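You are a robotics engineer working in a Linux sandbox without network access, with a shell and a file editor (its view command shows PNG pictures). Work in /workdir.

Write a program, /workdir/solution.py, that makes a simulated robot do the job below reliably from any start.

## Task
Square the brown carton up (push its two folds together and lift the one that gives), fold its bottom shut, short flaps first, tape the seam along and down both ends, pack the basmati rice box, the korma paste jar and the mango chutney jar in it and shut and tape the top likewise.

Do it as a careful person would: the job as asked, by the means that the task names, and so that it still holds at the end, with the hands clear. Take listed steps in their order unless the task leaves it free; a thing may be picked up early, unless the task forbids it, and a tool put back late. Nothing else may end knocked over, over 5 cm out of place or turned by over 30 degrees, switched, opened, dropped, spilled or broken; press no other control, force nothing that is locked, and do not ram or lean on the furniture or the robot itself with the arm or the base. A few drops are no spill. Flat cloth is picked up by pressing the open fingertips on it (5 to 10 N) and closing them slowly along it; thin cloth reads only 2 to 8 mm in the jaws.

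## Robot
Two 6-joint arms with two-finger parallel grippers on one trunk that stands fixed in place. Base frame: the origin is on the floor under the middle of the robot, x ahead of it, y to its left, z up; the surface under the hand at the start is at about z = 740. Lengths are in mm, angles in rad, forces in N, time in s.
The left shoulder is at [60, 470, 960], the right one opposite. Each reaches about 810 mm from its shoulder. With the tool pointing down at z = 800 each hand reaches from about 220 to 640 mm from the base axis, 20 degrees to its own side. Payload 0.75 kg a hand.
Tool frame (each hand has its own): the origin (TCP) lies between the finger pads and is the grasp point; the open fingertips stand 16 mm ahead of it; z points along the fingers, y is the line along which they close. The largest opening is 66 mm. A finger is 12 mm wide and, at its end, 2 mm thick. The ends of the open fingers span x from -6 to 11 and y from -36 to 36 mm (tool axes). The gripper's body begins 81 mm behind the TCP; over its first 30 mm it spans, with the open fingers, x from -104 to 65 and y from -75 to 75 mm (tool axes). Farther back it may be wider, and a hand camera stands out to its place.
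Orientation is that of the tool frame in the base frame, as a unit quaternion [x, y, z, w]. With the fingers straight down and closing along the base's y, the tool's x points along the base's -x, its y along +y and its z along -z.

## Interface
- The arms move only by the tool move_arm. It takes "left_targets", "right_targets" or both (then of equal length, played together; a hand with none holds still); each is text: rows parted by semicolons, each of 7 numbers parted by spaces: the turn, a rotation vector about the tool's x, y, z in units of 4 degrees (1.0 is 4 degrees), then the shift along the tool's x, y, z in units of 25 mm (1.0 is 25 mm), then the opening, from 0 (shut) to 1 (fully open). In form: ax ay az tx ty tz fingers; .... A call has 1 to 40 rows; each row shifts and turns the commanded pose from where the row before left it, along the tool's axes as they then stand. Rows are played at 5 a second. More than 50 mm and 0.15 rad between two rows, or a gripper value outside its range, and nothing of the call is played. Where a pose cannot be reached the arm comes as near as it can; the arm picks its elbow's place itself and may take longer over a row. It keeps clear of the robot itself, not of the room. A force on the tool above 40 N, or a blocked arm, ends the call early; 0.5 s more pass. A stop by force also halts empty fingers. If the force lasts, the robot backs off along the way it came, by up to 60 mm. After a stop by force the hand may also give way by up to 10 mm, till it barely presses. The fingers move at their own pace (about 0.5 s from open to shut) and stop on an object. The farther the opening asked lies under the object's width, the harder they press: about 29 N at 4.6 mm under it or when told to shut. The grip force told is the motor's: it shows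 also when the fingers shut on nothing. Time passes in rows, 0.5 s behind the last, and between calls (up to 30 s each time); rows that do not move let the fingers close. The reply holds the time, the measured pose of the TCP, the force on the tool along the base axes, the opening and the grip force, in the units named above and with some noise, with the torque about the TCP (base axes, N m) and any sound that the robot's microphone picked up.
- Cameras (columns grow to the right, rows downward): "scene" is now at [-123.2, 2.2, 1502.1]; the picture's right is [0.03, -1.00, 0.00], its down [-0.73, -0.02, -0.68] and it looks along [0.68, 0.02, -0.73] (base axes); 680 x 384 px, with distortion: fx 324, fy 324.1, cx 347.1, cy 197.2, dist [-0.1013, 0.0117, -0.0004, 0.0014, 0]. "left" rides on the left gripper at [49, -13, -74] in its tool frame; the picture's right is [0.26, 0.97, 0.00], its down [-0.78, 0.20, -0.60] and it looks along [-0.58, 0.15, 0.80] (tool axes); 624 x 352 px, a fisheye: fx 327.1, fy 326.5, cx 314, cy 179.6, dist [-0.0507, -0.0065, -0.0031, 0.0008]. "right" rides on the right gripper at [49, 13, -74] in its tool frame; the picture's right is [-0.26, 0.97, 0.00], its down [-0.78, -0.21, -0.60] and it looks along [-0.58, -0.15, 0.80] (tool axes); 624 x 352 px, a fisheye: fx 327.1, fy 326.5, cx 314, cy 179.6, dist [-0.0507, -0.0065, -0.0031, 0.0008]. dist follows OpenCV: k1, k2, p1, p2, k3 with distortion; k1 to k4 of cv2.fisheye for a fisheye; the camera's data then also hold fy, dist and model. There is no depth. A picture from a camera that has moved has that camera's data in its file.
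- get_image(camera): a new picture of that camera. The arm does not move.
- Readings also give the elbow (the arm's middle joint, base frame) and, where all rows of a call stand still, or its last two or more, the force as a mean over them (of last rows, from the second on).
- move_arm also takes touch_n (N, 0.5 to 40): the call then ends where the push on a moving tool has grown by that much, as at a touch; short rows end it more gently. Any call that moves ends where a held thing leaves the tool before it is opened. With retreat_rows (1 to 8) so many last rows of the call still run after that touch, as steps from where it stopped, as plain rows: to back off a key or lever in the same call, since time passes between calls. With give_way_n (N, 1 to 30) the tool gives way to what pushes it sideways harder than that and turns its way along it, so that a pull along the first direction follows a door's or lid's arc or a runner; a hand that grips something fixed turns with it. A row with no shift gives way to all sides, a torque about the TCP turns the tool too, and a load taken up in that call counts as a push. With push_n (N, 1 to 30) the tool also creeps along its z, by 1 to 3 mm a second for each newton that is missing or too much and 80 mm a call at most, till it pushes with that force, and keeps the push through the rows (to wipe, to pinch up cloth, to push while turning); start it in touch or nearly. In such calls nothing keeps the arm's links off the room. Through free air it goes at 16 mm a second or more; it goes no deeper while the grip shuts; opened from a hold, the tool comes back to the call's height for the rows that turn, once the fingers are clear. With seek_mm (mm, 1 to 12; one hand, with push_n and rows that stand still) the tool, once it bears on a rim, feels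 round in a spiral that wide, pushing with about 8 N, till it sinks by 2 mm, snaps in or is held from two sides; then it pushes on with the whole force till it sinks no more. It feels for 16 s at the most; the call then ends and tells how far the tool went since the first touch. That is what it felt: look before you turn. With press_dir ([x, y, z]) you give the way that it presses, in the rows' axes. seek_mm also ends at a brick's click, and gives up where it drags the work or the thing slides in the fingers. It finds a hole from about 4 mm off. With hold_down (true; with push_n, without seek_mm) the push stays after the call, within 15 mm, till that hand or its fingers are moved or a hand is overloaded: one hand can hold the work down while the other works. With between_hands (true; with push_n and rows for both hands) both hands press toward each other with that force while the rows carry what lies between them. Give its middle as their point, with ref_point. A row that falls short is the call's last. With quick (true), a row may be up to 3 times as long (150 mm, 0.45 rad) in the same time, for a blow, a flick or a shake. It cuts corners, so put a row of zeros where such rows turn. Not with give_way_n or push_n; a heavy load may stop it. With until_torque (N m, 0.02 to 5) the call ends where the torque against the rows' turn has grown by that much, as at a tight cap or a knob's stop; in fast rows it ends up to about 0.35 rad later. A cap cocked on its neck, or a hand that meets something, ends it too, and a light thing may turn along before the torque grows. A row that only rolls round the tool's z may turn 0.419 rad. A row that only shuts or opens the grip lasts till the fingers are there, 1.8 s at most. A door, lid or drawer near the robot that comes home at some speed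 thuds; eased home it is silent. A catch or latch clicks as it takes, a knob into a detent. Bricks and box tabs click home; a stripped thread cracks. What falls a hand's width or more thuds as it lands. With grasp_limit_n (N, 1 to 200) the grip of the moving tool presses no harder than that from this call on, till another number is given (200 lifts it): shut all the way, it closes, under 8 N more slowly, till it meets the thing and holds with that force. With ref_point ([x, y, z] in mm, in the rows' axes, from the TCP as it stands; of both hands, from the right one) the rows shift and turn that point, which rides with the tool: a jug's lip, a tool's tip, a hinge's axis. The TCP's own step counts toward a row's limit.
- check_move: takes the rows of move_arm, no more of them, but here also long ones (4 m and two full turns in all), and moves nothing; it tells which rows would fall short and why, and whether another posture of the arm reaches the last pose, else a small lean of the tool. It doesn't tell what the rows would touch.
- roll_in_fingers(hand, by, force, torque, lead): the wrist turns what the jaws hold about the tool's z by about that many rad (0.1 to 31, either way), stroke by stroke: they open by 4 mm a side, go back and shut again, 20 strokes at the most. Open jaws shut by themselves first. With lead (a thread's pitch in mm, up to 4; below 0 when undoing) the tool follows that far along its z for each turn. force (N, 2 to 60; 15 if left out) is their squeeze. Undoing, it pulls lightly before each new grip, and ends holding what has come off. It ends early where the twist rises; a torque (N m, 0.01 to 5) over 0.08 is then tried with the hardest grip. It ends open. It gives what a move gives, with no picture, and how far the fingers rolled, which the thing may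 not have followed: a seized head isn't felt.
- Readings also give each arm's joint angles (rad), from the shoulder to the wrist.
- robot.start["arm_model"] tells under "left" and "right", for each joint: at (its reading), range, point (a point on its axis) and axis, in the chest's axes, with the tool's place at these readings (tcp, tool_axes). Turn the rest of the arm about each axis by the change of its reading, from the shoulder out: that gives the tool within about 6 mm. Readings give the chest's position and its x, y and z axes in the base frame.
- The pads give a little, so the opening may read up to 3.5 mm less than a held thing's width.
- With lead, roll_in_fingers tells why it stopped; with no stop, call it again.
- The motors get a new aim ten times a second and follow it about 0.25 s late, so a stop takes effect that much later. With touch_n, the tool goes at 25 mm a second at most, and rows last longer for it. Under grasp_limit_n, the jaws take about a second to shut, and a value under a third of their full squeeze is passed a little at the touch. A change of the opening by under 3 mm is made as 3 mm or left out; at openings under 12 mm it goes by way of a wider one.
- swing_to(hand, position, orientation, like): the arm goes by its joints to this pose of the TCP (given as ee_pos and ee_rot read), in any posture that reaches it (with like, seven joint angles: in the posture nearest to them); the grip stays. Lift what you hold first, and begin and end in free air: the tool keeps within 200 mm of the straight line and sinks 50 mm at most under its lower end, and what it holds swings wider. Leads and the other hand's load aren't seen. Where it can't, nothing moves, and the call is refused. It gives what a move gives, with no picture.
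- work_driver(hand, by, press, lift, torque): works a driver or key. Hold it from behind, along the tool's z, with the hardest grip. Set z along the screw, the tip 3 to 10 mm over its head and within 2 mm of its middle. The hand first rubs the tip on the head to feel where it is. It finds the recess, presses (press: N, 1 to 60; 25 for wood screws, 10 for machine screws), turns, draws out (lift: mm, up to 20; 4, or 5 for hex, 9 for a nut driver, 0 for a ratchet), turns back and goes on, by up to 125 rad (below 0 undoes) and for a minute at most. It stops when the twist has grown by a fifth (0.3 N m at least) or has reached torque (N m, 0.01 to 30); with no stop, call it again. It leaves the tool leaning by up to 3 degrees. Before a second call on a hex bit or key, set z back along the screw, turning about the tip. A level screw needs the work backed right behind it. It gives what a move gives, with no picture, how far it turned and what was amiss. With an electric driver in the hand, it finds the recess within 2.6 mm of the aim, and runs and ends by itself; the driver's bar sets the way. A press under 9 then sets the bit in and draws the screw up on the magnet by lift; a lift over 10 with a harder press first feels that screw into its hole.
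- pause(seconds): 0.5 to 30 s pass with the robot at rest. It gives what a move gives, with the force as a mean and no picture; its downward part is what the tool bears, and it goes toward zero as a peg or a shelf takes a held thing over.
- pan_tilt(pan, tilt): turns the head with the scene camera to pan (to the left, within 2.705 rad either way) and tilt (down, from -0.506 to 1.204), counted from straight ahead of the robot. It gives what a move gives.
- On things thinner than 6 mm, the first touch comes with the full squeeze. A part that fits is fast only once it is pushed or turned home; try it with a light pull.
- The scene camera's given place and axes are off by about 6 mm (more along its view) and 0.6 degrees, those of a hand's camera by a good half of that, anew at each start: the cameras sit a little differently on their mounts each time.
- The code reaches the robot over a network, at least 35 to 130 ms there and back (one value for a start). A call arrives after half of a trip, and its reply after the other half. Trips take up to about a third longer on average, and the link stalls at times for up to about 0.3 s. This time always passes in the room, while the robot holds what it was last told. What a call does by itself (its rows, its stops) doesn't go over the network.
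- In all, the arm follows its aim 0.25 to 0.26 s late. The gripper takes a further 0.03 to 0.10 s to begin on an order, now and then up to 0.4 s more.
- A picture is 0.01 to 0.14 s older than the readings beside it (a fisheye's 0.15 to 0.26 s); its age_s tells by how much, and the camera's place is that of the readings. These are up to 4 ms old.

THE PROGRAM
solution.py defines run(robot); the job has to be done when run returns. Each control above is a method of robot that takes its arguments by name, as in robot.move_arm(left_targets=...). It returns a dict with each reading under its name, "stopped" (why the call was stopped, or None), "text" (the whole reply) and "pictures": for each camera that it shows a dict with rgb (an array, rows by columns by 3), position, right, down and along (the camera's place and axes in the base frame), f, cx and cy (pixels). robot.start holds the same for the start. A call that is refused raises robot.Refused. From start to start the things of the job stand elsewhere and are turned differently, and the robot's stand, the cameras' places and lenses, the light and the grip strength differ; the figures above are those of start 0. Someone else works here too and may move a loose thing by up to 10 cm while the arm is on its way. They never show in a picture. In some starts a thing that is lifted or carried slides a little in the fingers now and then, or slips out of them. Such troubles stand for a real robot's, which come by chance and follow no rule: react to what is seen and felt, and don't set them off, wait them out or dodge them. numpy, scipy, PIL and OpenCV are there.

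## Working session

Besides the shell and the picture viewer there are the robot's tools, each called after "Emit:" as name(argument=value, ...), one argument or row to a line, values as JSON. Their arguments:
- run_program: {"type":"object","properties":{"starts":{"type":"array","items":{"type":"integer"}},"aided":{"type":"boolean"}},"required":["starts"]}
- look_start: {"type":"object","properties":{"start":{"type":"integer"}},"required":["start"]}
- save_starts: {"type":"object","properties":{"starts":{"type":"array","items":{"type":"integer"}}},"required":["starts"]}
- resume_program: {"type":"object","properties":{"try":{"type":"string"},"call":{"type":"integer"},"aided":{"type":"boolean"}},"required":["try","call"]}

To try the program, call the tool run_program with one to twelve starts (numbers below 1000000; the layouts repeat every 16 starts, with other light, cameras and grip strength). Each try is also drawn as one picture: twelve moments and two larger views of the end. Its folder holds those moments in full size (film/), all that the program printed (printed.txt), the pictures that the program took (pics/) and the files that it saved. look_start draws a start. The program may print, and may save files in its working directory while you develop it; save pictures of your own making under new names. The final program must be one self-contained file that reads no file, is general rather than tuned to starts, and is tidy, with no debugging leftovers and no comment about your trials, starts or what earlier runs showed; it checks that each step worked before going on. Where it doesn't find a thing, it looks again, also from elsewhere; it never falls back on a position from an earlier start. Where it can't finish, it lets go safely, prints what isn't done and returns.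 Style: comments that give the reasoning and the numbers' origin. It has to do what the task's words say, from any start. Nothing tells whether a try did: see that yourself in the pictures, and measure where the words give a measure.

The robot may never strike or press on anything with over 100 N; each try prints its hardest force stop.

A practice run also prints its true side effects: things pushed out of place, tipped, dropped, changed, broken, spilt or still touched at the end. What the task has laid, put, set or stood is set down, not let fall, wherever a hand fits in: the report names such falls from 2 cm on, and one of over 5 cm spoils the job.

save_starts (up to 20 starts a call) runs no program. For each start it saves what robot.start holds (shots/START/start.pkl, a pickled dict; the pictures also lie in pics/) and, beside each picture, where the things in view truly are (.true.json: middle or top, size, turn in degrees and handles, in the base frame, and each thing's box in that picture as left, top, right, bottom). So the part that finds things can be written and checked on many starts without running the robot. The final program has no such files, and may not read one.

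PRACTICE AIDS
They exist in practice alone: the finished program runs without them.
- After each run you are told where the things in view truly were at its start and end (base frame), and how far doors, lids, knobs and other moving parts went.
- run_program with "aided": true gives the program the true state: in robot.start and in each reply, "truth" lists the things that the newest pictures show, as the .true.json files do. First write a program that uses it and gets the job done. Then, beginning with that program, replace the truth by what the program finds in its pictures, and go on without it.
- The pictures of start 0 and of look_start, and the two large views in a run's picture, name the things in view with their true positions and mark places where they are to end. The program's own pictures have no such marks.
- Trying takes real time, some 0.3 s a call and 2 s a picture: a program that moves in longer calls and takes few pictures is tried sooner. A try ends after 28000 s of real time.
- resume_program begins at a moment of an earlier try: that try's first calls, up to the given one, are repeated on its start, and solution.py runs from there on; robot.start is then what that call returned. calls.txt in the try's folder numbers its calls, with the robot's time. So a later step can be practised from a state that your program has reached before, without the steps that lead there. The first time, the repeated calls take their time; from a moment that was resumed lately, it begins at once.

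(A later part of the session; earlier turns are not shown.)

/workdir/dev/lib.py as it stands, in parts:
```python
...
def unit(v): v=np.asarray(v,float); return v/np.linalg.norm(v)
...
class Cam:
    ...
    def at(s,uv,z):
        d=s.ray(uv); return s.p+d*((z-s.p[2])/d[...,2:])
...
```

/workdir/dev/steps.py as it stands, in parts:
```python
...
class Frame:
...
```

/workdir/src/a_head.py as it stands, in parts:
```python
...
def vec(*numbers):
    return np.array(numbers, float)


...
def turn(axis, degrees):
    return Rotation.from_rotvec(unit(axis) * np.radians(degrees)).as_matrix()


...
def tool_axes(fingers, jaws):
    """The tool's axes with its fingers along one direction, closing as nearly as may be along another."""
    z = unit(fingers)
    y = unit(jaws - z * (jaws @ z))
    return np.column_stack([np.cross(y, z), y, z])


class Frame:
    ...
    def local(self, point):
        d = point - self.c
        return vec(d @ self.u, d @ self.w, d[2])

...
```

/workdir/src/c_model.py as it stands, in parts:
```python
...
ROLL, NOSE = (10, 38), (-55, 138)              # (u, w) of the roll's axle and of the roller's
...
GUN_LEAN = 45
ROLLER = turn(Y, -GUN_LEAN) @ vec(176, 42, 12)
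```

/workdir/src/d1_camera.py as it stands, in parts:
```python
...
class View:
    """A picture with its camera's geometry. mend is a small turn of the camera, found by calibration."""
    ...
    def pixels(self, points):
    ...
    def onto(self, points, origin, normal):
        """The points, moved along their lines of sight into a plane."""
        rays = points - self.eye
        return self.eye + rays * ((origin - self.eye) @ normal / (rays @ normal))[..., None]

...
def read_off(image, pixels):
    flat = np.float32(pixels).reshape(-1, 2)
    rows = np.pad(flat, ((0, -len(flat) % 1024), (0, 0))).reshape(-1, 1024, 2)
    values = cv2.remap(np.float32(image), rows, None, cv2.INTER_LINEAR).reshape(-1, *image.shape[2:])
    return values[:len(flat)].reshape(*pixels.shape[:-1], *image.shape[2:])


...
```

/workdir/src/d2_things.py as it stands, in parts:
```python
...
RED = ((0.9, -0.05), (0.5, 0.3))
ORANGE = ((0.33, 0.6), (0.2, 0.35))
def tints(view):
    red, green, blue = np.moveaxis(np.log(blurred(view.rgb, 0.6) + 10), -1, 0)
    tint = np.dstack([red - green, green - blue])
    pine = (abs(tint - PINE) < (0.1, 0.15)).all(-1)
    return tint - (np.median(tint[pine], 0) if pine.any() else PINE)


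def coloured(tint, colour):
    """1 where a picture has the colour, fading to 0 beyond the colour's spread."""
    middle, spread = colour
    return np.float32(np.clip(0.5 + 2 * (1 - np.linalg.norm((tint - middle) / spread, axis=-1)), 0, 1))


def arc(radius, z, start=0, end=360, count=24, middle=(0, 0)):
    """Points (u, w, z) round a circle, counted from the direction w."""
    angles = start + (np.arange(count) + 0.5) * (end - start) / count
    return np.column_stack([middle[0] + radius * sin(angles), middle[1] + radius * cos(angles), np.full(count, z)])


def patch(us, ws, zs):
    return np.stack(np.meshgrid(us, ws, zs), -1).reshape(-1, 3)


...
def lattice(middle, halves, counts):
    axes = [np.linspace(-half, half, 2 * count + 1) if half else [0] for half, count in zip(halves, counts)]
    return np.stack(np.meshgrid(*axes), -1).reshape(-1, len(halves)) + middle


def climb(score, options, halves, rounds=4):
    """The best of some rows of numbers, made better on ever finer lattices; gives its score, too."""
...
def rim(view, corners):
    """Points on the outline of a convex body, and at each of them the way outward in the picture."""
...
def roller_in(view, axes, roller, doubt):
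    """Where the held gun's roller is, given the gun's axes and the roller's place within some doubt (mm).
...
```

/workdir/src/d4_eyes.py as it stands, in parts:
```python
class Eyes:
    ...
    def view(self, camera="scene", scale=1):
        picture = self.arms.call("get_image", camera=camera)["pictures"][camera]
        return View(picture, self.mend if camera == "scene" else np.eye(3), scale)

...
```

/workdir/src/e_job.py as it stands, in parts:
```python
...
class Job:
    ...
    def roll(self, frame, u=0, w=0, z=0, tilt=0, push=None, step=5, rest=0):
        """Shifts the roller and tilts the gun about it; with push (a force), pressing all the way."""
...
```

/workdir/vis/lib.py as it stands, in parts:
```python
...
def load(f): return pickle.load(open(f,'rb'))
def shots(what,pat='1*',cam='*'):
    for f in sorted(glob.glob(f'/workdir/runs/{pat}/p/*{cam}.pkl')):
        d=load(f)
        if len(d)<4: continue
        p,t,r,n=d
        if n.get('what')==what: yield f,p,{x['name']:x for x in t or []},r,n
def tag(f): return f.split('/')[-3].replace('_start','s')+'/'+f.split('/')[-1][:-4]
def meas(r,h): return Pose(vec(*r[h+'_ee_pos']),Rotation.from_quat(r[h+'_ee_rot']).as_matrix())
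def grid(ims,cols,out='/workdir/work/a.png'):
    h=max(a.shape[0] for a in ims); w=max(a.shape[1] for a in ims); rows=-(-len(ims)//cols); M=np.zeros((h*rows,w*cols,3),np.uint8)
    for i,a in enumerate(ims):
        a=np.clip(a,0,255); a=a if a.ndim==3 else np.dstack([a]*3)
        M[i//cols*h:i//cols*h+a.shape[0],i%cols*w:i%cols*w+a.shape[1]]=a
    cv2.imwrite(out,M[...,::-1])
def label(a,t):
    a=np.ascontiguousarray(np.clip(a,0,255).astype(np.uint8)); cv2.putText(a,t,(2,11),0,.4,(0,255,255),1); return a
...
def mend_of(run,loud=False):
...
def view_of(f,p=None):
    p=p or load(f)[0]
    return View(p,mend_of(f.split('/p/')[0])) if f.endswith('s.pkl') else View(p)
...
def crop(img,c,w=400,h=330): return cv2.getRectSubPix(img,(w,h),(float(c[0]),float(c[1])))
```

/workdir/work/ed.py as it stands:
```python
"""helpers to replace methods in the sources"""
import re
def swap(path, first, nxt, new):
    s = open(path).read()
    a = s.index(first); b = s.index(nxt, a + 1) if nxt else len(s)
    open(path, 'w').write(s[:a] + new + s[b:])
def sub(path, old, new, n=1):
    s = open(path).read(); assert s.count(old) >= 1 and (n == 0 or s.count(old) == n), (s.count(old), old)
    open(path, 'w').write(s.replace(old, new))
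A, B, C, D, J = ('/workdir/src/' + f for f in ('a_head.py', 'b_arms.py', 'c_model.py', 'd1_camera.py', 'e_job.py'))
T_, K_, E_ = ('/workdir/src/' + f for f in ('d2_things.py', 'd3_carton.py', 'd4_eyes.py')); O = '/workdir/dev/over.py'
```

View /workdir/work/a.png

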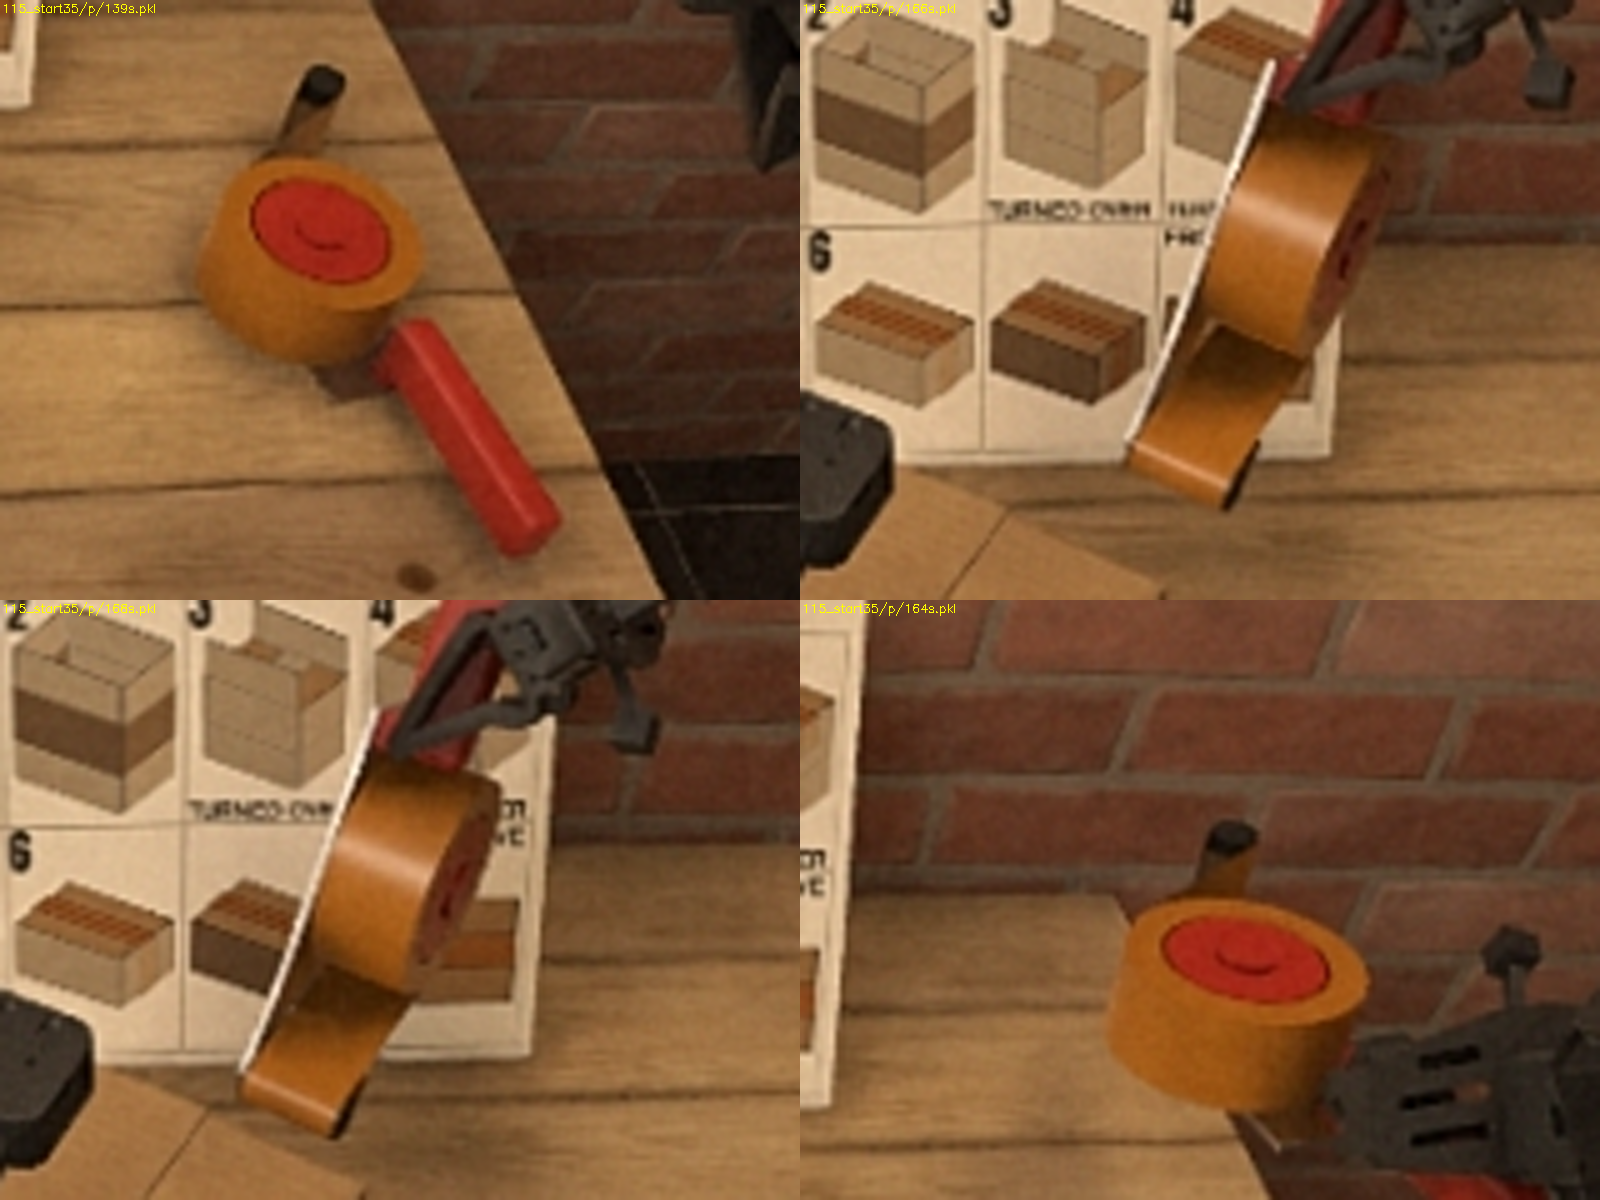

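```bash
cd /workdir && for s in 32 33 35 38 39; do echo "## $s"; grep -h "roller\|tape_on\|snap" runs/111_start$s/log.txt | sed 's/\[ \+/[/g; s/  \+/ /g; s/guess \[[^]]*\]//' | grep -v '^!!' | cut -c1-130 | head -24; done
```

```text
## 32
## 33
 [248] roller 0.1s: [170.7 38.7 13.4]  at [-174.2 -7.7 895.8] true [-173.3 -3.7 897.1]
 [250] roller 0.1s: [170.4 35.7 15.3]  at [-168.4 5.9 907.7] true [-165.9 7.3 910.1]
 [252] roller 0.1s: [170.4 34.5 16.4]  at [-165.3 1.3 896.9] true [-161.3 0.8 899.3]
 [254] roller 0.1s: [169.6 36.4 16.6]  at [-149.7 -2.6 867.2] true [-147.2 -2.5 868.3]
 [268] roller 0.1s: [174.6 51.4 12.4]  at [33.8 -3.3 934. ] true [29.2 -0.3 936.8]
 [274] roller 0.2s: [187.8 53.3 -0.9]  at [110.9 -21. 933.9] true [119.8 -8.4 941.7]
 [276] roller 0.2s: [182.7 58.5 0.4]  at [143.1 4.1 908.1] true [143.7 16.9 917.8]
 >>[286] heard: snap
 [336] roller 0.1s: [188.3 34.8 7.9]  at [-169.9 -12.6 878.6] true [-170.9 5. 888.7]
 [338] roller 0.1s: [189.5 26.4 7.7]  at [-172. -0.4 905.3] true [-164.5 16.2 921.6]
 [340] roller 0.1s: [189.3 15.5 28.7]  at [-175.9 21.6 897.1] true [-160.3 17. 916.9]
 [342] roller 0.1s: [194.1 3. 15.4]  at [-159.6 -16.5 853.6] true [-133.1 -6.2 885.1]
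 >>[348] heard: snap, rip
 [356] roller 0.1s: [181.6 35.2 17. ]  at [45.2 3.9 934. ] true [56.5 0.2 935.4]
 [362] roller 0.2s: [194.8 43. 2.7]  at [120.9 -18.4 929.6] true [130.8 -12.7 928.5]
 [364] roller 0.2s: [184.6 55.8 19. ]  at [158.7 20.1 904.5] true [152.6 10.7 908.8]
 >>[373] heard: snap
 [394] tape_on 0.1s: (np.float64(1.0), 64, 68)
 [537] roller 0.1s: [175.2 42.6 13. ]  at [-165.5 -9.4 823.7] true [-171.7 -6.6 825.3]
 [539] roller 0.1s: [174.6 44. 13.1]  at [-166. 3.5 836.8] true [-172.9 6.5 838.1]
 [540] roller 0.1s: [176.8 42.3 12.8]  at [-166.6 3.1 834. ] true [-172.9 6.5 838.1]
 [542] roller 0.1s: [175.8 46.3 13.3]  at [-146.2 -0.9 793.9] true [-155.2 0.7 794.3]
 >>[546] heard: snap, rip
 [556] roller 0.1s: [166.8 54.4 14.3]  at [23. 3.4 862. ] true [27.1 2. 862.7]
## 35
 [148] roller 0.2s: [181.2 40.4 -4.6]  at [-168.1 -26.2 887.9] true [-171.7 -21.5 881.2]
 [150] roller 0.2s: [181.9 42.5 -3.6]  at [-162.6 4.6 910. ] true [-170.5 9.1 901.1]
 [152] roller 0.2s: [183.2 41.9 -3.6]  at [-166.1 2.4 906.7] true [-172.3 8. 900.7]
 [154] roller 0.1s: [186.8 38.2 -2.7]  at [-150.3 -5.1 848.5] true [-155.5 -3.9 845.6]
 [169] roller 0.2s: [179.3 54.4 -9.5]  at [31.6 -2.5 934. ] true [17.8 4.5 934.6]
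 [175] roller 0.2s: [194.4 51.4 -34.4]  at [117.6 -32.5 934.1] true [142. 13.7 965.8]
 [177] roller 0.2s: [194.4 51.4 -34.4]  at [142.4 4.1 910.7] true [167.5 47.6 942.6]
 >>[185] heard: snap
 [208] tape_on 0.1s: (np.float64(1.0), 0, 0)
 [232] roller 0.1s: [178.2 47.3 -5.1]  at [-163.1 -25.4 893.5] true [-172.8 -20.5 880. ]
 [234] roller 0.1s: [183.5 45.4 -4.6]  at [-164.1 2.2 904.1] true [-175.7 7.8 895.1]
 [236] roller 0.1s: [182.7 43.6 -4.6]  at [-165.9 2.1 908.9] true [-174.6 9.5 900.7]
 [238] roller 0.1s: [186.9 36.5 -3.2]  at [-155.6 -3.6 848.2] true [-158.1 1. 848.1]
 >>[251] heard: snap
 [285] roller 0.1s: [180.6 40.9 -3.6]  at [-168.7 -25.5 887.6] true [-172.8 -22.7 880. ]
 [287] roller 0.1s: [180.3 44.3 -2.2]  at [-162.4 4.8 911.6] true [-169.3 7. 902.3]
 [289] roller 0.1s: [179.9 46.9 -3.2]  at [-160.7 0.1 908.4] true [-171.5 4.2 897. ]
 [291] roller 0.1s: [184.9 42.7 -3.8]  at [-151.4 -5.3 849.6] true [-159.2 -2.7 844.3]
 >>[304] heard: snap
 [348] roller 0.1s: [178.6 46.3 -8. ]  at [-163.9 -29.2 892.2] true [-173.5 -24.1 879.2]
 [350] roller 0.1s: [184.5 42.4 -7.2]  at [-166.5 4.8 902.4] true [-174.1 11. 897.3]
 [352] roller 0.1s: [182.1 43. -4.7]  at [-164.5 4.2 905.3] true [-170.8 7.6 898.5]
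 [354] roller 0.1s: [179.2 47.5 -8.5]  at [-147.7 -10.1 865.6] true [-155.7 -3.8 853.5]
## 38
 [156] roller 0.1s: [197.3 36.5 -7.8]  at [-166.2 -29.8 870.3] true [-175.3 -23.1 873.2]
 [192] roller 0.1s: [200.3 39.7 -8.1]  at [-159.9 -28.8 870.6] true [-172.1 -21.1 871.2]
 [228] roller 0.1s: [193.2 36.1 -11.5]  at [-166.5 -32.8 874.2] true [-174.4 -27.6 877.6]
 [230] roller 0.1s: [191.1 36.8 -9. ]  at [-165.2 4.8 911.6] true [-173.6 9.6 913.2]
 [232] roller 0.1s: [195.6 30.9 -6.9]  at [-166.6 2.6 892.5] true [-171.8 5.9 899.8]
 [234] roller 0.1s: [195. 27.3 -8.4]  at [-156.1 -4.4 860.5] true [-157.4 -1.2 870.2]
 >>[242] heard: snap, rip
 [248] roller 0.1s: [184. 53.9 -7.4]  at [39.6 1.1 934. ] true [17.8 10. 934.8]
 [254] roller 0.2s: [195.4 55.9 -17.2]  at [122. -13.3 941.6] true [140.7 11. 982.2]
 [256] roller 0.2s: [192.7 55.9 -19. ]  at [143. 3.1 911.8] true [161.1 30.5 950. ]
 >>[265] heard: snap
 [287] tape_on 0.1s: (np.float64(0.9512195121951219), 0, 0)
 [310] roller 0.1s: [198.3 42.8 -8.5]  at [-158.2 -29.3 874.1] true [-170.6 -22.8 874.7]
 [312] roller 0.1s: [193.1 48.1 -10.5]  at [-163.6 1.3 915.2] true [-179.8 11.5 909.4]
 [314] roller 0.1s: [199.2 40.4 -6.2]  at [-169.6 5.6 903.7] true [-181.6 12.3 906.5]
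 [316] roller 0.1s: [201.9 36.9 -7.2]  at [-151.5 -6.2 845.9] true [-161.7 0.1 851.1]
## 39
 [189] roller 0.1s: [192.7 37.6 23.1]  at [-164.9 1.3 876.4] true [-171.7 2. 875.2]
 [191] roller 0.1s: [198.8 23.5 29.8]  at [-174.6 10.8 897.5] true [-172.1 3.5 908.2]
 [193] roller 0.1s: [199.4 11. 32.6]  at [-174.6 0.4 887.4] true [-160.9 -8.2 904.9]
 [195] roller 0.1s: [203.4 1.5 33.5]  at [-160.2 -2.4 859.6] true [-140.4 -12.1 884.4]
 [209] roller 0.2s: [189.6 23.3 34.4]  at [36.5 2.6 934. ] true [46.9 -5.4 939. ]
 [215] roller 0.2s: [198.3 31.9 46.4]  at [123.6 10.6 933.9] true [141.1 -4.7 939.9]
 [217] roller 0.2s: [196.6 37.8 62.7]  at [144.8 23.7 908.9] true [158. -7.9 918.5]
 >>[226] heard: snap
 [246] tape_on 0.1s: (np.float64(1.0), 0, 52)
 [279] roller 0.1s: [186.4 43.1 3.5]  at [-162.1 -19.1 883.3] true [-170.4 -16.5 877.8]
 [281] roller 0.1s: [183.9 48. 6.2]  at [-163.6 4.8 914.4] true [-175.5 3.2 903.5]
 [283] roller 0.1s: [186.3 43.4 3.1]  at [-168.1 -1.3 903.9] true [-176.3 1.2 897.8]
 [285] roller 0.1s: [188.4 43.2 5.1]  at [-149.3 -1.4 850.9] true [-157.1 -2.3 847. ]
 >>[298] heard: snap
 [332] roller 0.1s: [189.3 37. 4.8]  at [-168.4 -15.2 879.9] true [-172.2 -16.8 879.8]
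 [334] roller 0.1s: [184. 41.8 3.4]  at [-162.2 -0.8 916.9] true [-168.6 -0.1 909.4]
 [336] roller 0.1s: [187. 35.9 4.2]  at [-167.4 0.2 903.9] true [-170.6 -0.4 902.1]
 [338] roller 0.1s: [185. 37.9 2.7]  at [-148.9 -2.3 855.1] true [-150.4 -1.6 851.9]
 >>[348] heard: snap, rip, rip, rip
 [353] roller 0.2s: [191.1 50. -0.1]  at [81.6 2.3 934. ] true [66.1 8.3 938.4]
 [359] roller 0.2s: [202.6 54.3 -19. ]  at [111. -17.8 930.2] true [130.2 10.4 962.2]
 [361] roller 0.2s: [201.9 50.5 -19.9]  at [136.6 8.2 911.9] true [157.7 38.1 940.5]
 >>[369] heard: snap
 [390] tape_on 0.1s: (np.float64(1.0), 0, 46)
```

```bash
cd /workdir && cat vis/lib.py; ls runs | wc -l; for d in runs/1[01]*; do echo -n "$(basename $d):$(ls $d/p 2>/dev/null | wc -l) "; done
```

```text
import glob,pickle,sys,os,time
for f in sorted(glob.glob('/workdir/src/[a-d]*.py')): exec(compile(open(f).read(),f,'exec'))
np.set_printoptions(precision=1,suppress=True,linewidth=200)
def load(f): return pickle.load(open(f,'rb'))
def shots(what,pat='1*',cam='*'):
    for f in sorted(glob.glob(f'/workdir/runs/{pat}/p/*{cam}.pkl')):
        d=load(f)
        if len(d)<4: continue
        p,t,r,n=d
        if n.get('what')==what: yield f,p,{x['name']:x for x in t or []},r,n
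def tag(f): return f.split('/')[-3].replace('_start','s')+'/'+f.split('/')[-1][:-4]
def meas(r,h): return Pose(vec(*r[h+'_ee_pos']),Rotation.from_quat(r[h+'_ee_rot']).as_matrix())
def grid(ims,cols,out='/workdir/work/a.png'):
    h=max(a.shape[0] for a in ims); w=max(a.shape[1] for a in ims); rows=-(-len(ims)//cols); M=np.zeros((h*rows,w*cols,3),np.uint8)
    for i,a in enumerate(ims):
        a=np.clip(a,0,255); a=a if a.ndim==3 else np.dstack([a]*3)
        M[i//cols*h:i//cols*h+a.shape[0],i%cols*w:i%cols*w+a.shape[1]]=a
    cv2.imwrite(out,M[...,::-1])
def label(a,t):
    a=np.ascontiguousarray(np.clip(a,0,255).astype(np.uint8)); cv2.putText(a,t,(2,11),0,.4,(0,255,255),1); return a
def first_truth(run,name):
    for f in sorted(glob.glob(f'{run}/p/*.pkl')):
        for x in load(f)[1] or []:
            if x['name']==name: return x
from functools import lru_cache
@lru_cache(None)
def mend_of(run,loud=False):
    fs=sorted(glob.glob(f'{run}/p/*s.pkl')); D=[load(f) for f in fs[:4]]
    cal=[d for d in D if len(d)>3 and d[3].get('what')=='calib']
    if not cal:
        src=open(f'{run}/solution.py').read().split('RESUME=(')
        return mend_of('/workdir/runs/'+src[1].split("'")[1]) if len(src)>1 else None
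    empty=View(next(d for d in D if d[3].get('what')!='calib')[0]); pairs=[]
    for p,t,r,n in cal:
        for h in HANDS:
            q=fingertip_in(View(p),empty,meas(r,h))
            if q: pairs.append(q)
    M=camera_mend(empty,pairs)
    if loud: print(run[-12:],len(pairs),*[a-b for a,b in pairs],np.degrees(Rotation.from_matrix(M).as_rotvec()))
    return M
def view_of(f,p=None):
    p=p or load(f)[0]
    return View(p,mend_of(f.split('/p/')[0])) if f.endswith('s.pkl') else View(p)
def draw(v,c,img=None,col=(0,255,0),k=3):
    P,T,W=outline(c,v.eye,6); f=c.frame; px=v.pixels(f.c+P[:,:1]*f.u+P[:,1:2]*f.w+P[:,2:]*Z)
    if img is None: img=cv2.resize(np.uint8(v.rgb),None,fx=k,fy=k,interpolation=cv2.INTER_CUBIC)
    for x,y in np.int32((px+.5)*k): cv2.circle(img,(x,y),1,col,-1)
    return img,px.mean(0)*k
def crop(img,c,w=400,h=330): return cv2.getRectSubPix(img,(w,h),(float(c[0]),float(c[1])))
163
100_start2:14 101_start2:32 102_start2:20 103_start0:27 103_start1:29 103_start3:21 103_start4:22 103_start5:12 103_start6:23 103_start7:26 103_start8:21 104_start3:84 105_start0:24 105_start3:78 105_start4:20 105_start5:21 105_start6:28 105_start8:28 106_start8:18 107_start1:29 107_start10:35 107_start11:30 107_start12:30 107_start13:36 107_start14:42 107_start5:19 107_start7:34 107_start8:19 107_start9:20 108_start11:30 108_start12:29 108_start13:22 108_start8:39 108_start9:36 109_start10:30 109_start11:42 109_start12:26 109_start13:34 109_start15:37 110_start16:9 110_start17:28 110_start20:103 110_start22:41 110_start23:44 110_start26:26 110_start28:74 110_start31:38 111_start32:100 111_start33:194 111_start34:86 111_start35:105 111_start36:63 111_start37:36 111_start38:96 111_start39:114 112_start35:1 113_start35:3 114_start35:168 115_start35:69 
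```

```bash
cd /workdir && cat > vis/r1.py <<'E'
exec(open('/workdir/vis/lib.py').read())
W=Frame((342,-52),58)
def true_roller(g, axes):
    C = vec(*g['centre']); e = unit(C - g['handles'][0]); up = -(axes @ turn(Y, -GUN_LEAN))[:, 2]
    gz = unit(up - e * (e @ up)); gx = turn(gz, -10.36) @ e
    return C + 138 * gx - 55 * np.cross(gz, gx), gx
rows=[]
for f,p,T,r,n in shots('roller','1[01]*'):
    if 'red tape gun' not in T: continue
    m=meas(r,'right'); t,gx=true_roller(T['red tape gun'],m.axes); G=m.axes@turn(Y,-GUN_LEAN); nose=G[:,0]
    tl=lambda n: np.degrees(np.arctan2(n@W.u,-n[2]))
    e=t-m.p-m.axes@ROLLER
    rows.append((f,tl(nose),tl(gx),np.degrees(np.arcsin(gx@W.w)),vec(e@W.u,e@W.w,e[2]),G.T@e,W.local(t),r['right_width']))
pickle.dump(rows,open('/workdir/work/roll.pkl','wb'))
last={}
for f,a,b,c,e,g,t,w in rows:
    run=f.split('/')[-3]
    k='far' if a>18 else 'top' if a>-20 else 'near'
    if k=='near' and (run,'top') in last:
        A,B=last.pop((run,'far')),last.pop((run,'top'))
        print(f'{tag(f):12s}','far',A[0].round(),f'{A[2]:3.0f}{A[3]:3.0f}','top',B[0].round(),f'{B[2]:3.0f}{B[3]:3.0f}','near',e.round(),f'{b-a:3.0f}{c:3.0f} w{w}')
    if k!='near': last[run,k]=(e,g,b-a,c)
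E
python3 vis/r1.py
```

```text
102s2/407s   far [-4.  4. -4.]   1  4 top [-1. -7. -8.]   2  2 near [-25. -21. -15.]   2 -1 w21.6
105s3/174s   far [  5.  -4. -34.]  -2  0 top [  1.   4. -27.]  -1  4 near [-3. 11.  1.]   2 10 w21.9
110s20/199s  far [-4. 13. 10.]   2  8 top [ 6.  9. 10.]   4  9 near [ -2.  -2. -10.]   4  4 w21.8
110s20/394s  far [-3. -3.  9.]   3  2 top [ 6. -6.  9.]   5  3 near [  2. -18. -13.]   6  1 w22.1
110s28/175s  far [ 3.  8. -1.]   2  4 top [ 8.  5. -2.]   4  5 near [ -4.  -1. -13.]   4  7 w21.8
111s33/274s  far [-5.  5.  4.]   1  4 top [4. 4. 6.]   3  6 near [ 6. -1. -8.]   4  5 w22.1
111s33/362s  far [ 0. 12. -2.]   1  6 top [ 6.  1. -5.]   3  5 near [ -5.  -4. -12.]   3  6 w22.0
111s33/562s  far [-5.  3.  2.]   1  5 top [14.  1. 12.]   7  6 near [ 12.  -5. -13.]   7  5 w23.0
111s33/649s  far [-6.  1.  4.]   0  4 top [13. -1. 13.]   7  6 near [ 13.  -6. -13.]   8  4 w22.9
111s35/175s  far [ -4. -14. -13.]  -3 -0 top [ -0. -14.   0.]  -1  1 near [15. -1. 15.]   1  5 w22.0
111s38/254s  far [ -7. -18. -13.]  -3 -2 top [ -9. -10.  -4.]  -4  1 near [10. -6. 19.]  -2  5 w22.0
111s39/215s  far [ -3.  10. -19.]  -2  3 top [ -4.  14. -13.]  -1  7 near [-6. 19.  1.]   0 12 w21.8
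111s39/359s  far [ -2.  -9. -13.]  -1 -0 top [-5. -6. -8.]  -1  2 near [ 4. -4.  8.]   0  5 w21.9
115s35/212s  far [ -4.  -9. -13.]  -3  2 top [-6. -4. -6.]  -2  2 near [ 14. -11.  11.]   2  1 w22.6
```

```bash
cd /workdir && cat > vis/r2.py <<'E'
exec(open('/workdir/vis/lib.py').read())
W=Frame((342,-52),58)
rows=pickle.load(open('/workdir/work/roll.pkl','rb')); ims=[]
for f,a,b,c,e,g,t,w in rows:
    if a<-40 and t[0]>135:
        v=View(load(f)[0]); px=v.pixels(W.at(*t)); k=3
        im=cv2.resize(np.uint8(v.rgb),None,fx=k,fy=k,interpolation=cv2.INTER_CUBIC)
        ims.append(label(crop(im,(px+(-12,8))*k,330,330),tag(f)))
print(len(ims)); grid(ims[:15],5)
E
python3 vis/r2.py
```

```text
15
```

View /workdir/work/a.png

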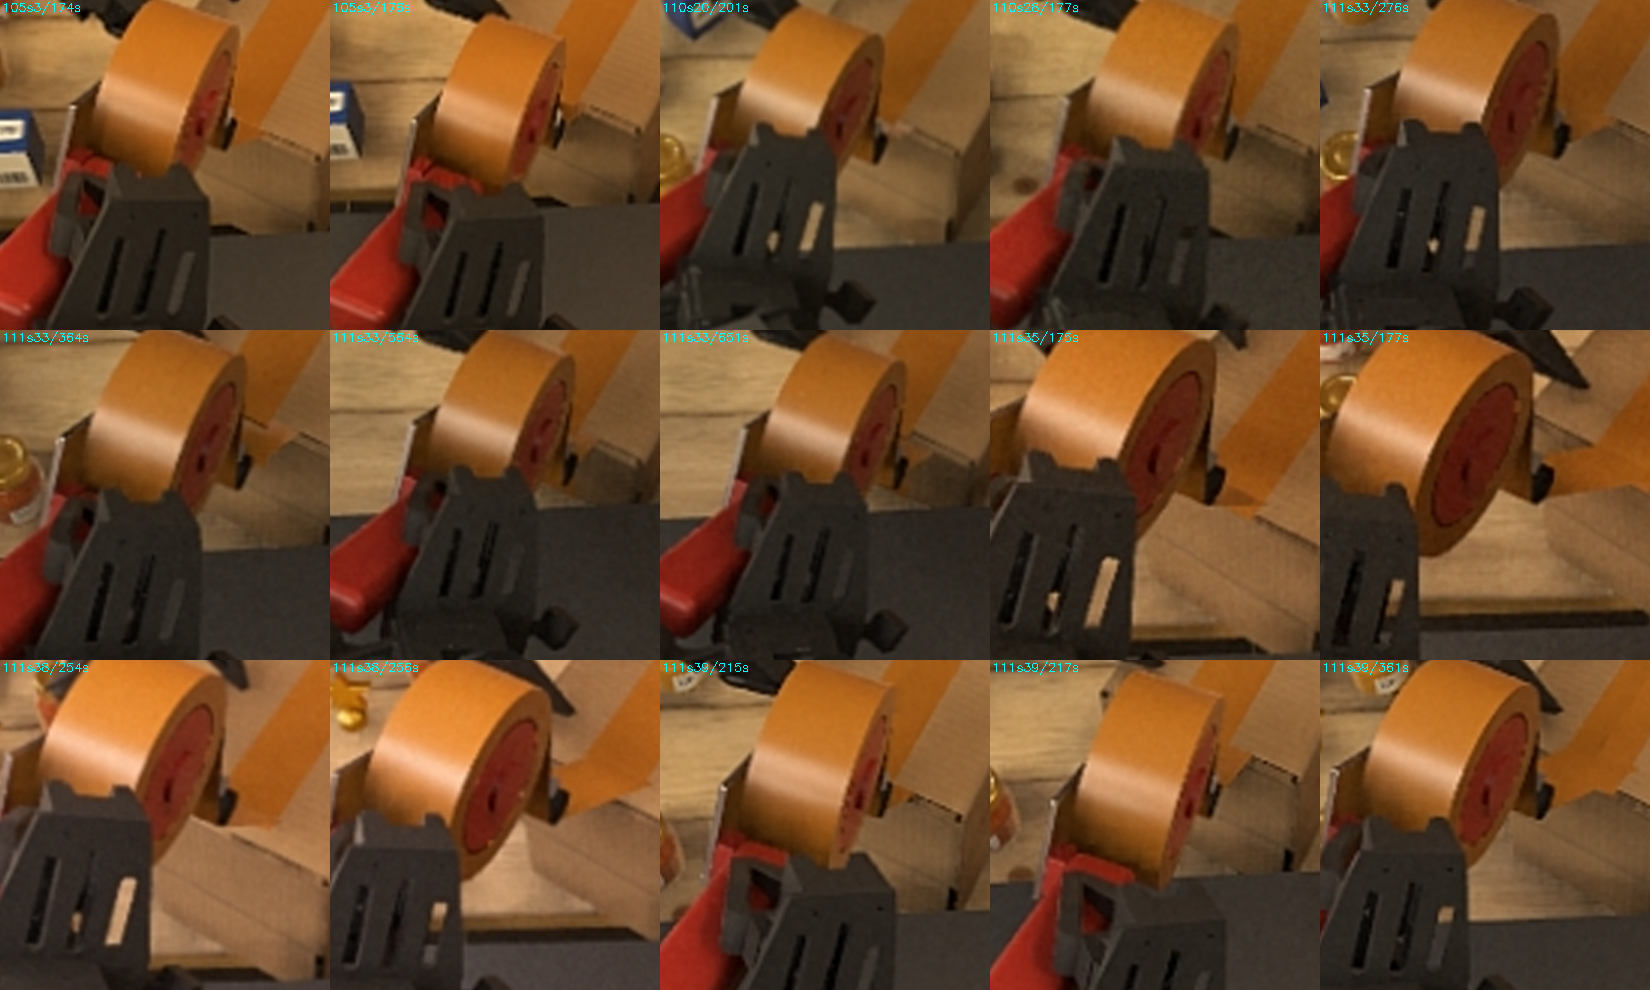

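```bash
cd /workdir && python3 - <<'E'
exec(open('/workdir/work/ed.py').read())
sub('/workdir/vis/lib.py',"def mend_of(run,loud=False):\n","def mend_of(run,loud=False):\n    for s in glob.glob(f'{run}/state/*.pkl'):\n        try: return load(s)['mend']\n        except Exception: break\n")
E
cat > vis/r3.py <<'E'
exec(open('/workdir/vis/lib.py').read())
if len(sys.argv)>1: exec(open(sys.argv[1]).read())
W=Frame((342,-52),58)
rows=pickle.load(open('/workdir/work/roll.pkl','rb')); out={}; ims=[]
for f,a,b,c,e,g,t,w in rows:
    p,_,r,_=load(f)
    try: v=view_of(f,p)
    except Exception: continue
    m=meas(r,'right'); lying=m.axes@turn(Y,-GUN_LEAN); T=W.at(*t)
    sc,seen=roller_in(v,lying[:,(1,0,2)]*(-1,1,-1),m.p+m.axes@ROLLER,10)
    d=v.onto(seen,T,Z)-T; k='far' if a>18 else 'top' if a>-20 else 'near'
    out.setdefault(k,[]).append((d@W.u,d@W.w,sc,tag(f),v,T,seen))
for k,o in out.items():
    A=np.array([x[:3] for x in o]); print(k,len(o),'mean',A.mean(0),'sd',A.std(0),'min',A.min(0),'max',A.max(0))
    for x in sorted(o,key=lambda x:-np.hypot(*(x[:2]-A.mean(0)[:2])))[:5]:
        v,T,seen=x[4:]; im=cv2.resize(np.uint8(v.rgb),None,fx=3,fy=3,interpolation=cv2.INTER_CUBIC)
        for q,col in ((T,(0,255,0)),(seen,(0,128,255))):
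            cv2.line(im,*[tuple(np.int32((v.pixels(q+s*27*W.w)+.5)*3)) for s in (1,-1)],col,1)
        ims.append(label(crop(im,(v.pixels(T)+(0,-15))*3,300,300),f'{x[3]} {x[0]:.0f} {x[1]:.0f}'))
grid(ims,5)
E
time python3 vis/r3.py
```

```text
far 82 mean [ 2.4 -3.   1. ] sd [8.7 4.7 0.2] min [-27.4 -21.4   0.7] max [15.3  5.5  1.4]
top 14 mean [12.5 -5.4  1.2] sd [6.8 3.1 0.1] min [ -0.6 -12.1   1. ] max [26.5 -0.2  1.4]
near 28 mean [-1.5  3.3  1. ] sd [11.2  9.8  0.1] min [-30.5 -14.9   0.6] max [18.5 19.2  1.4]
real	0m29.939s
user	0m24.780s
sys	0m5.129s
```

View /workdir/work/a.png

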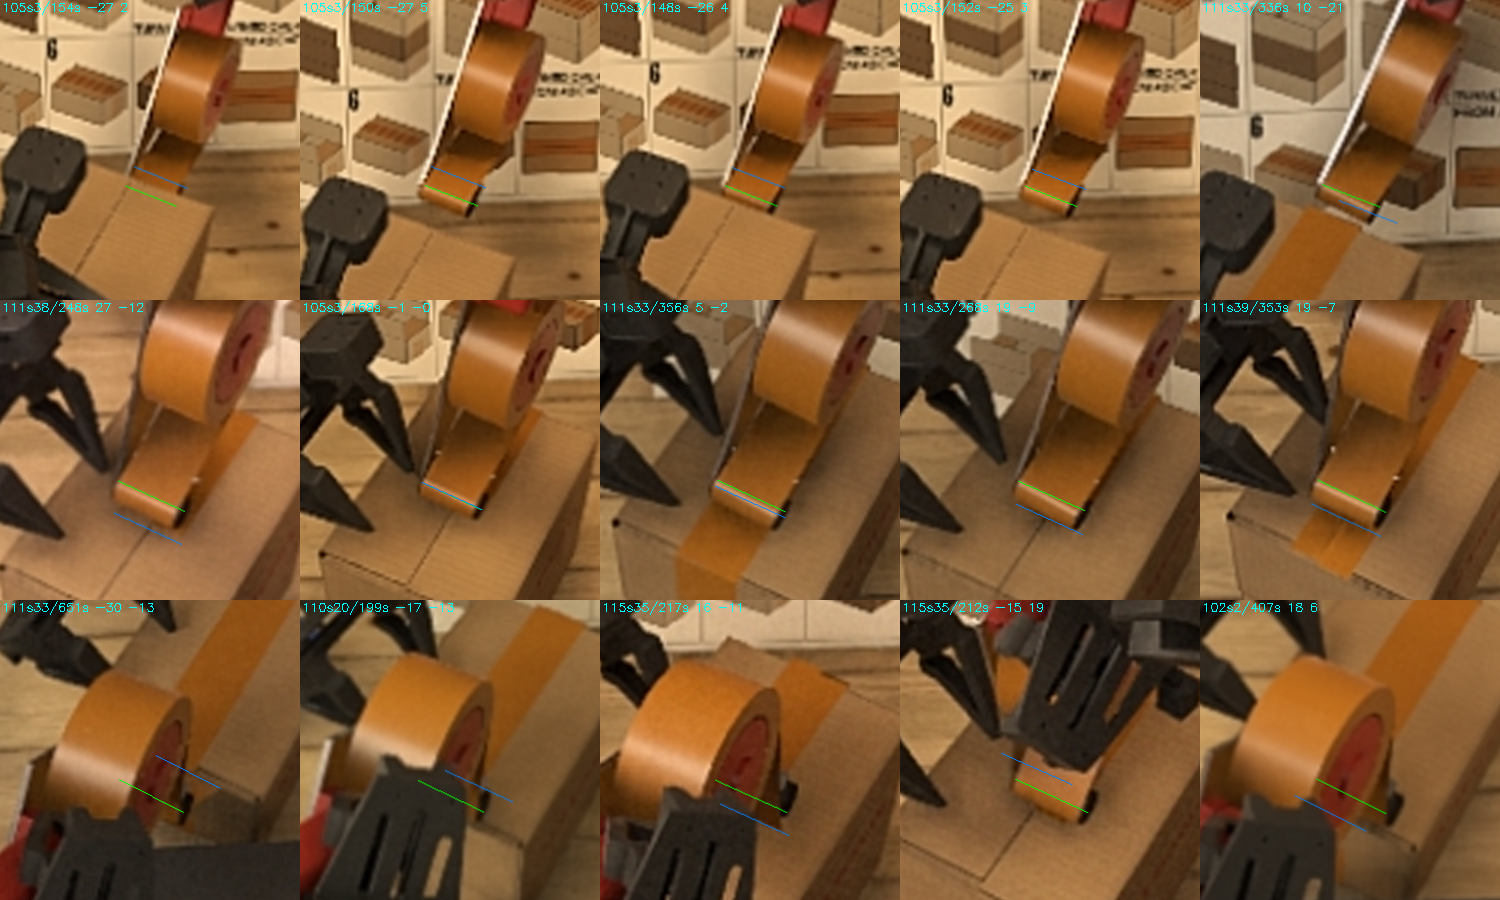

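```bash
cd /workdir && sed -n '/\[154\] roller/,/\[169\] roller/p' runs/111_start35/log.txt | sed 's/\[ \+/[/g; s/  \+/ /g' | cut -c1-150; ./tl 114_start35 8 24; echo; sed -n '/\[342\] roller/,/\[356\] roller/p' runs/111_start33/log.txt | sed 's/\[ \+/[/g; s/  \+/ /g' | cut -c1-150 | head -9
```

```text
 [154] roller 0.1s: [186.8 38.2 -2.7] guess [183.2 41.9 -3.6] at [-150.3 -5.1 848.5] true [-155.5 -3.9 845.6]
 [155] r [568 -187 1016] e[1 -3 -34] F[2 1 -9] w21.9 | (336,-50) 57 t0 ftf=3 lw=87
 [156] r [530 -167 1020] e[13 -16 -29] F[19 3 -3] w22.1 | (336,-50) 57 t0 ftf=3 lw=87
 [157] r [530 -166 1044] e[13 -15 -36] F[8 0 -10] w22.1 | (336,-50) 57 t0 ftf=3 lw=87
 [158] r [530 -163 1076] e[13 -13 -33] F[5 -2 -9] w22.2 | (336,-50) 57 t0 ftf=3 lw=87
 [159] r [521 -150 1090] e[4 0 -31] F[1 0 -9] w21.9 | (336,-50) 57 t0 ftf=3 lw=87
 [160] r [487 -125 1116] e[6 1 -28] F[12 6 -1] w21.9 | (336,-50) 57 t0 ftf=3 lw=87
 [161] r [486 -126 1105] e[5 1 -30] F[13 7 4] w21.9 | (336,-50) 57 t0 ftf=3 lw=87
 [162] r [492 -136 1104] e[-2 2 8] F[8 6 2] w21.9 | (336,-50) 57 t0 ftf=3 lw=87
 [163] r [445 -109 1103] e[2 -2 7] F[11 6 5] w21.9 | (336,-50) 57 t0 ftf=3 lw=87
 [164] r [393 -76 1099] e[0 0 4] F[9 6 6] w22.1 | (336,-50) 57 t0 ftf=3 lw=87
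 [165] l [269 -5 948] e[-1 5 -23] F[1 0 -6] w43.7 | (338,-47) 57 t0 btf=2 lw=87
 [166] l [334 30 956] e[-1 2 -9] F[-8 7 -1] w65.7 | (338,-47) 57 t0 btf=2 lw=87
 [167] l [337 23 936] e[2 -4 12] F[4 -2 15] w65.7 | (337,-48) 57 t0 lw=87
 [168] carton_by_hands 0.1s: bottom up [338.3 -48.9] psi 56.9 sh 90 flaps [90 90 90 90 0 0 0 0] | err [-1.8 0.3] -0.1 true sh 87 [90 90 90 90 -1 -1 1 
 [169] roller 0.2s: [179.3 54.4 -9.5] guess [186.8 38.2 -2.7] at [31.6 -2.5 934. ] true [17.8 4.5 934.6]
 [216] roller 0.1s: [181.9 49.2 -2.4] guess [177.7 48.9 -1.3] at [-165. 2.7 906. ] true [-178. 9.6 894.7]
 [217] roller 0.1s: [181.2 49.9 -2.2] guess [181.9 49.2 -2.4] at [-164.6 3. 907. ] true [-178. 9.6 894.7]
 [218] r [573 -194 993] e[3 -4 -31] F[20 5 -4] w21.9 | est [-149 -3 -66] true [-161 2 -77]
 [222] roller 0.1s: [185.5 46.8 -1.8] guess [181.2 49.9 -2.2] at [-150.2 -3.2 848.2] true [-161. 1.8 841.8]
 [223] r [574 -191 1008] e[2 -4 -35] F[4 1 -10] w21.9 | est [-149 1 -55] true [-161 6 -62]
 [227] r [532 -170 1015] e[12 -15 -28] F[18 2 -4] w21.9 | est [-108 -2 -53] true [-122 4 -59]
 [231] r [532 -169 1038] e[11 -14 -35] F[7 -1 -10] w22.0 | est [-106 -2 -29] true [-123 2 -38]
 [235] r [533 -165 1071] e[12 -12 -32] F[2 -1 -10] w22.0 | est [-106 2 4] true [-123 8 -5]
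 [239] r [532 -164 1082] e[12 -10 -32] F[5 0 -8] w22.0 | est [-102 3 16] true [-118 8 8]
 [243] r [491 -130 1112] e[6 1 -27] F[16 8 1] w21.9 | est [-89 6 21] true [-105 17 22]
 [247] r [490 -131 1104] e[5 0 -26] F[13 6 6] w21.9 | est [-88 10 13] true [-98 17 17]
 [251] r [498 -147 1103] e[-2 -1 7] F[2 2 -2] w21.9 | est [-106 0 10] true [-117 6 14]
 [255] r [470 -139 1064] e[24 -25 -31] F[19 3 -1] w23.2 | est [-89 -9 -33] true [-120 -1 -34] RIP
 >>[259] stopped in row 15 (right hand): the arm was blocked; the commanded pose is now the measured one
 [259] r [446 -124 1044] e[61 -46 -12] F[3 0 0] w24.4 | est [-80 -1 -59] true [-113 7 -57] RIP
!! [262] stopped in row 15 (right hand): the arm was blocked; the commanded pose is now the measured one :: play:267 < glide:281 < roll:1625 < along:1
 [264] r [444 -118 1125] e[-2 6 -15] F[-1 -1 -10] w22.0 | est [-70 -2 23] true [-80 3 27]

 [342] roller 0.1s: [194.1 3. 15.4] guess [189.3 15.5 28.7] at [-159.6 -16.5 853.6] true [-133.1 -6.2 885.1]
 [343] r [534 -190 1042] e[2 -6 -26] F[-2 -2 -9] w21.8 | (333,-64) 59 t0 btf=-3 ftf=7 lw=89
 [344] r [503 -181 1044] e[26 -29 -24] F[22 1 -3] w23.9 | (333,-64) 59 t0 btf=-3 ftf=7 lw=89
 [345] r [500 -177 1066] e[23 -26 -32] F[9 -3 -11] w24.8 | (333,-64) 59 t0 btf=-3 ftf=7 lw=89
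 [346] r [479 -149 1104] e[0 0 -24] F[0 0 -7] w21.9 | (333,-64) 59 t0 btf=-3 ftf=7 lw=89
 [347] r [440 -122 1120] e[3 3 -24] F[14 8 1] w21.9 | (333,-64) 59 t0 btf=-3 ftf=7 lw=89
 >>[348] heard: snap, rip
 [348] r [439 -123 1107] e[2 2 -27] F[12 6 3] w21.9 | (333,-64) 59 t0 btf=-3 ftf=7 lw=89
 [349] r [451 -140 1107] e[-4 2 8] F[3 3 1] w21.9 | (333,-64) 59 t0 btf=-3 ftf=7 lw=89
```

```bash
cd /workdir && cat > work/rin.py <<'E'
def roller_in(view, axes, roller, doubt=None):
    tint = tints(view)
    tape = np.maximum(coloured(tint, ORANGE), coloured(tint, RED))
    free = np.float32((tint.sum(-1) > -0.25) | (view.rgb[..., 0] > 0.6 * np.percentile(view.rgb[..., 0], 80)))
    dark = np.minimum(cv2.morphologyEx(np.log(view.rgb[..., 0] + 20), cv2.MORPH_BLACKHAT, np.ones((9, 9))), 1.2)
    across = tool_axes(roller - view.eye, Z)[:, :2].T
    roll = np.vstack([arc(54, z, middle=np.subtract(ROLL, NOSE)) for z in (-24, 24)])
    points, outward = rim(view, roller + roll @ axes.T)

    def pixels(points, shifts):
        return view.pixels(points + (shifts @ across)[:, None])

    def by_roll(shifts):
        on = pixels(points, shifts)
        inside, outside = on - 1.5 * outward, on + 1.5 * outward
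        return ((read_off(tape, inside) - read_off(tape, outside)) * read_off(free, outside)
                + 0.5 * read_off(tape, on - 4 * outward)).mean(-1)

    _, rough = climb(by_roll, lattice((0, 0), (36, 36), (12, 12)), (3, 3), 1)
    end = roller + np.vstack([arc(7, 28, count=8), arc(3, 28, count=4)]) @ axes.T
    band = roller + patch(0, (-8, 0), np.linspace(-18, 18, 5)) @ axes.T

    def by_end(shifts):
        return (read_off(dark, pixels(end, shifts)).mean(-1) + 0.3 * read_off(tape, pixels(band, shifts)).mean(-1)
                - ((shifts - rough) ** 2).sum(1) / 45 ** 2)

    fit, best = climb(by_end, lattice(rough, (24, 24), (12, 12)), (2, 2), 2)
    return fit, roller + best @ across
E
time python3 vis/r3.py work/rin.py
```

```text
far 82 mean [-2.4  2.5  0.8] sd [9.3 3.5 0.3] min [-26.5 -23.    0. ] max [13.9  7.5  1.3]
top 14 mean [3.1 0.7 0.8] sd [3.9 1.4 0.2] min [-5.3 -1.6  0.4] max [9.4 3.5 1.2]
near 28 mean [-10.6   4.4   0.9] sd [19.3  2.6  0.3] min [-80.6  -2.2   0.2] max [0.4 9.2 1.3]
real	0m8.255s
user	0m6.876s
sys	0m1.150s
```

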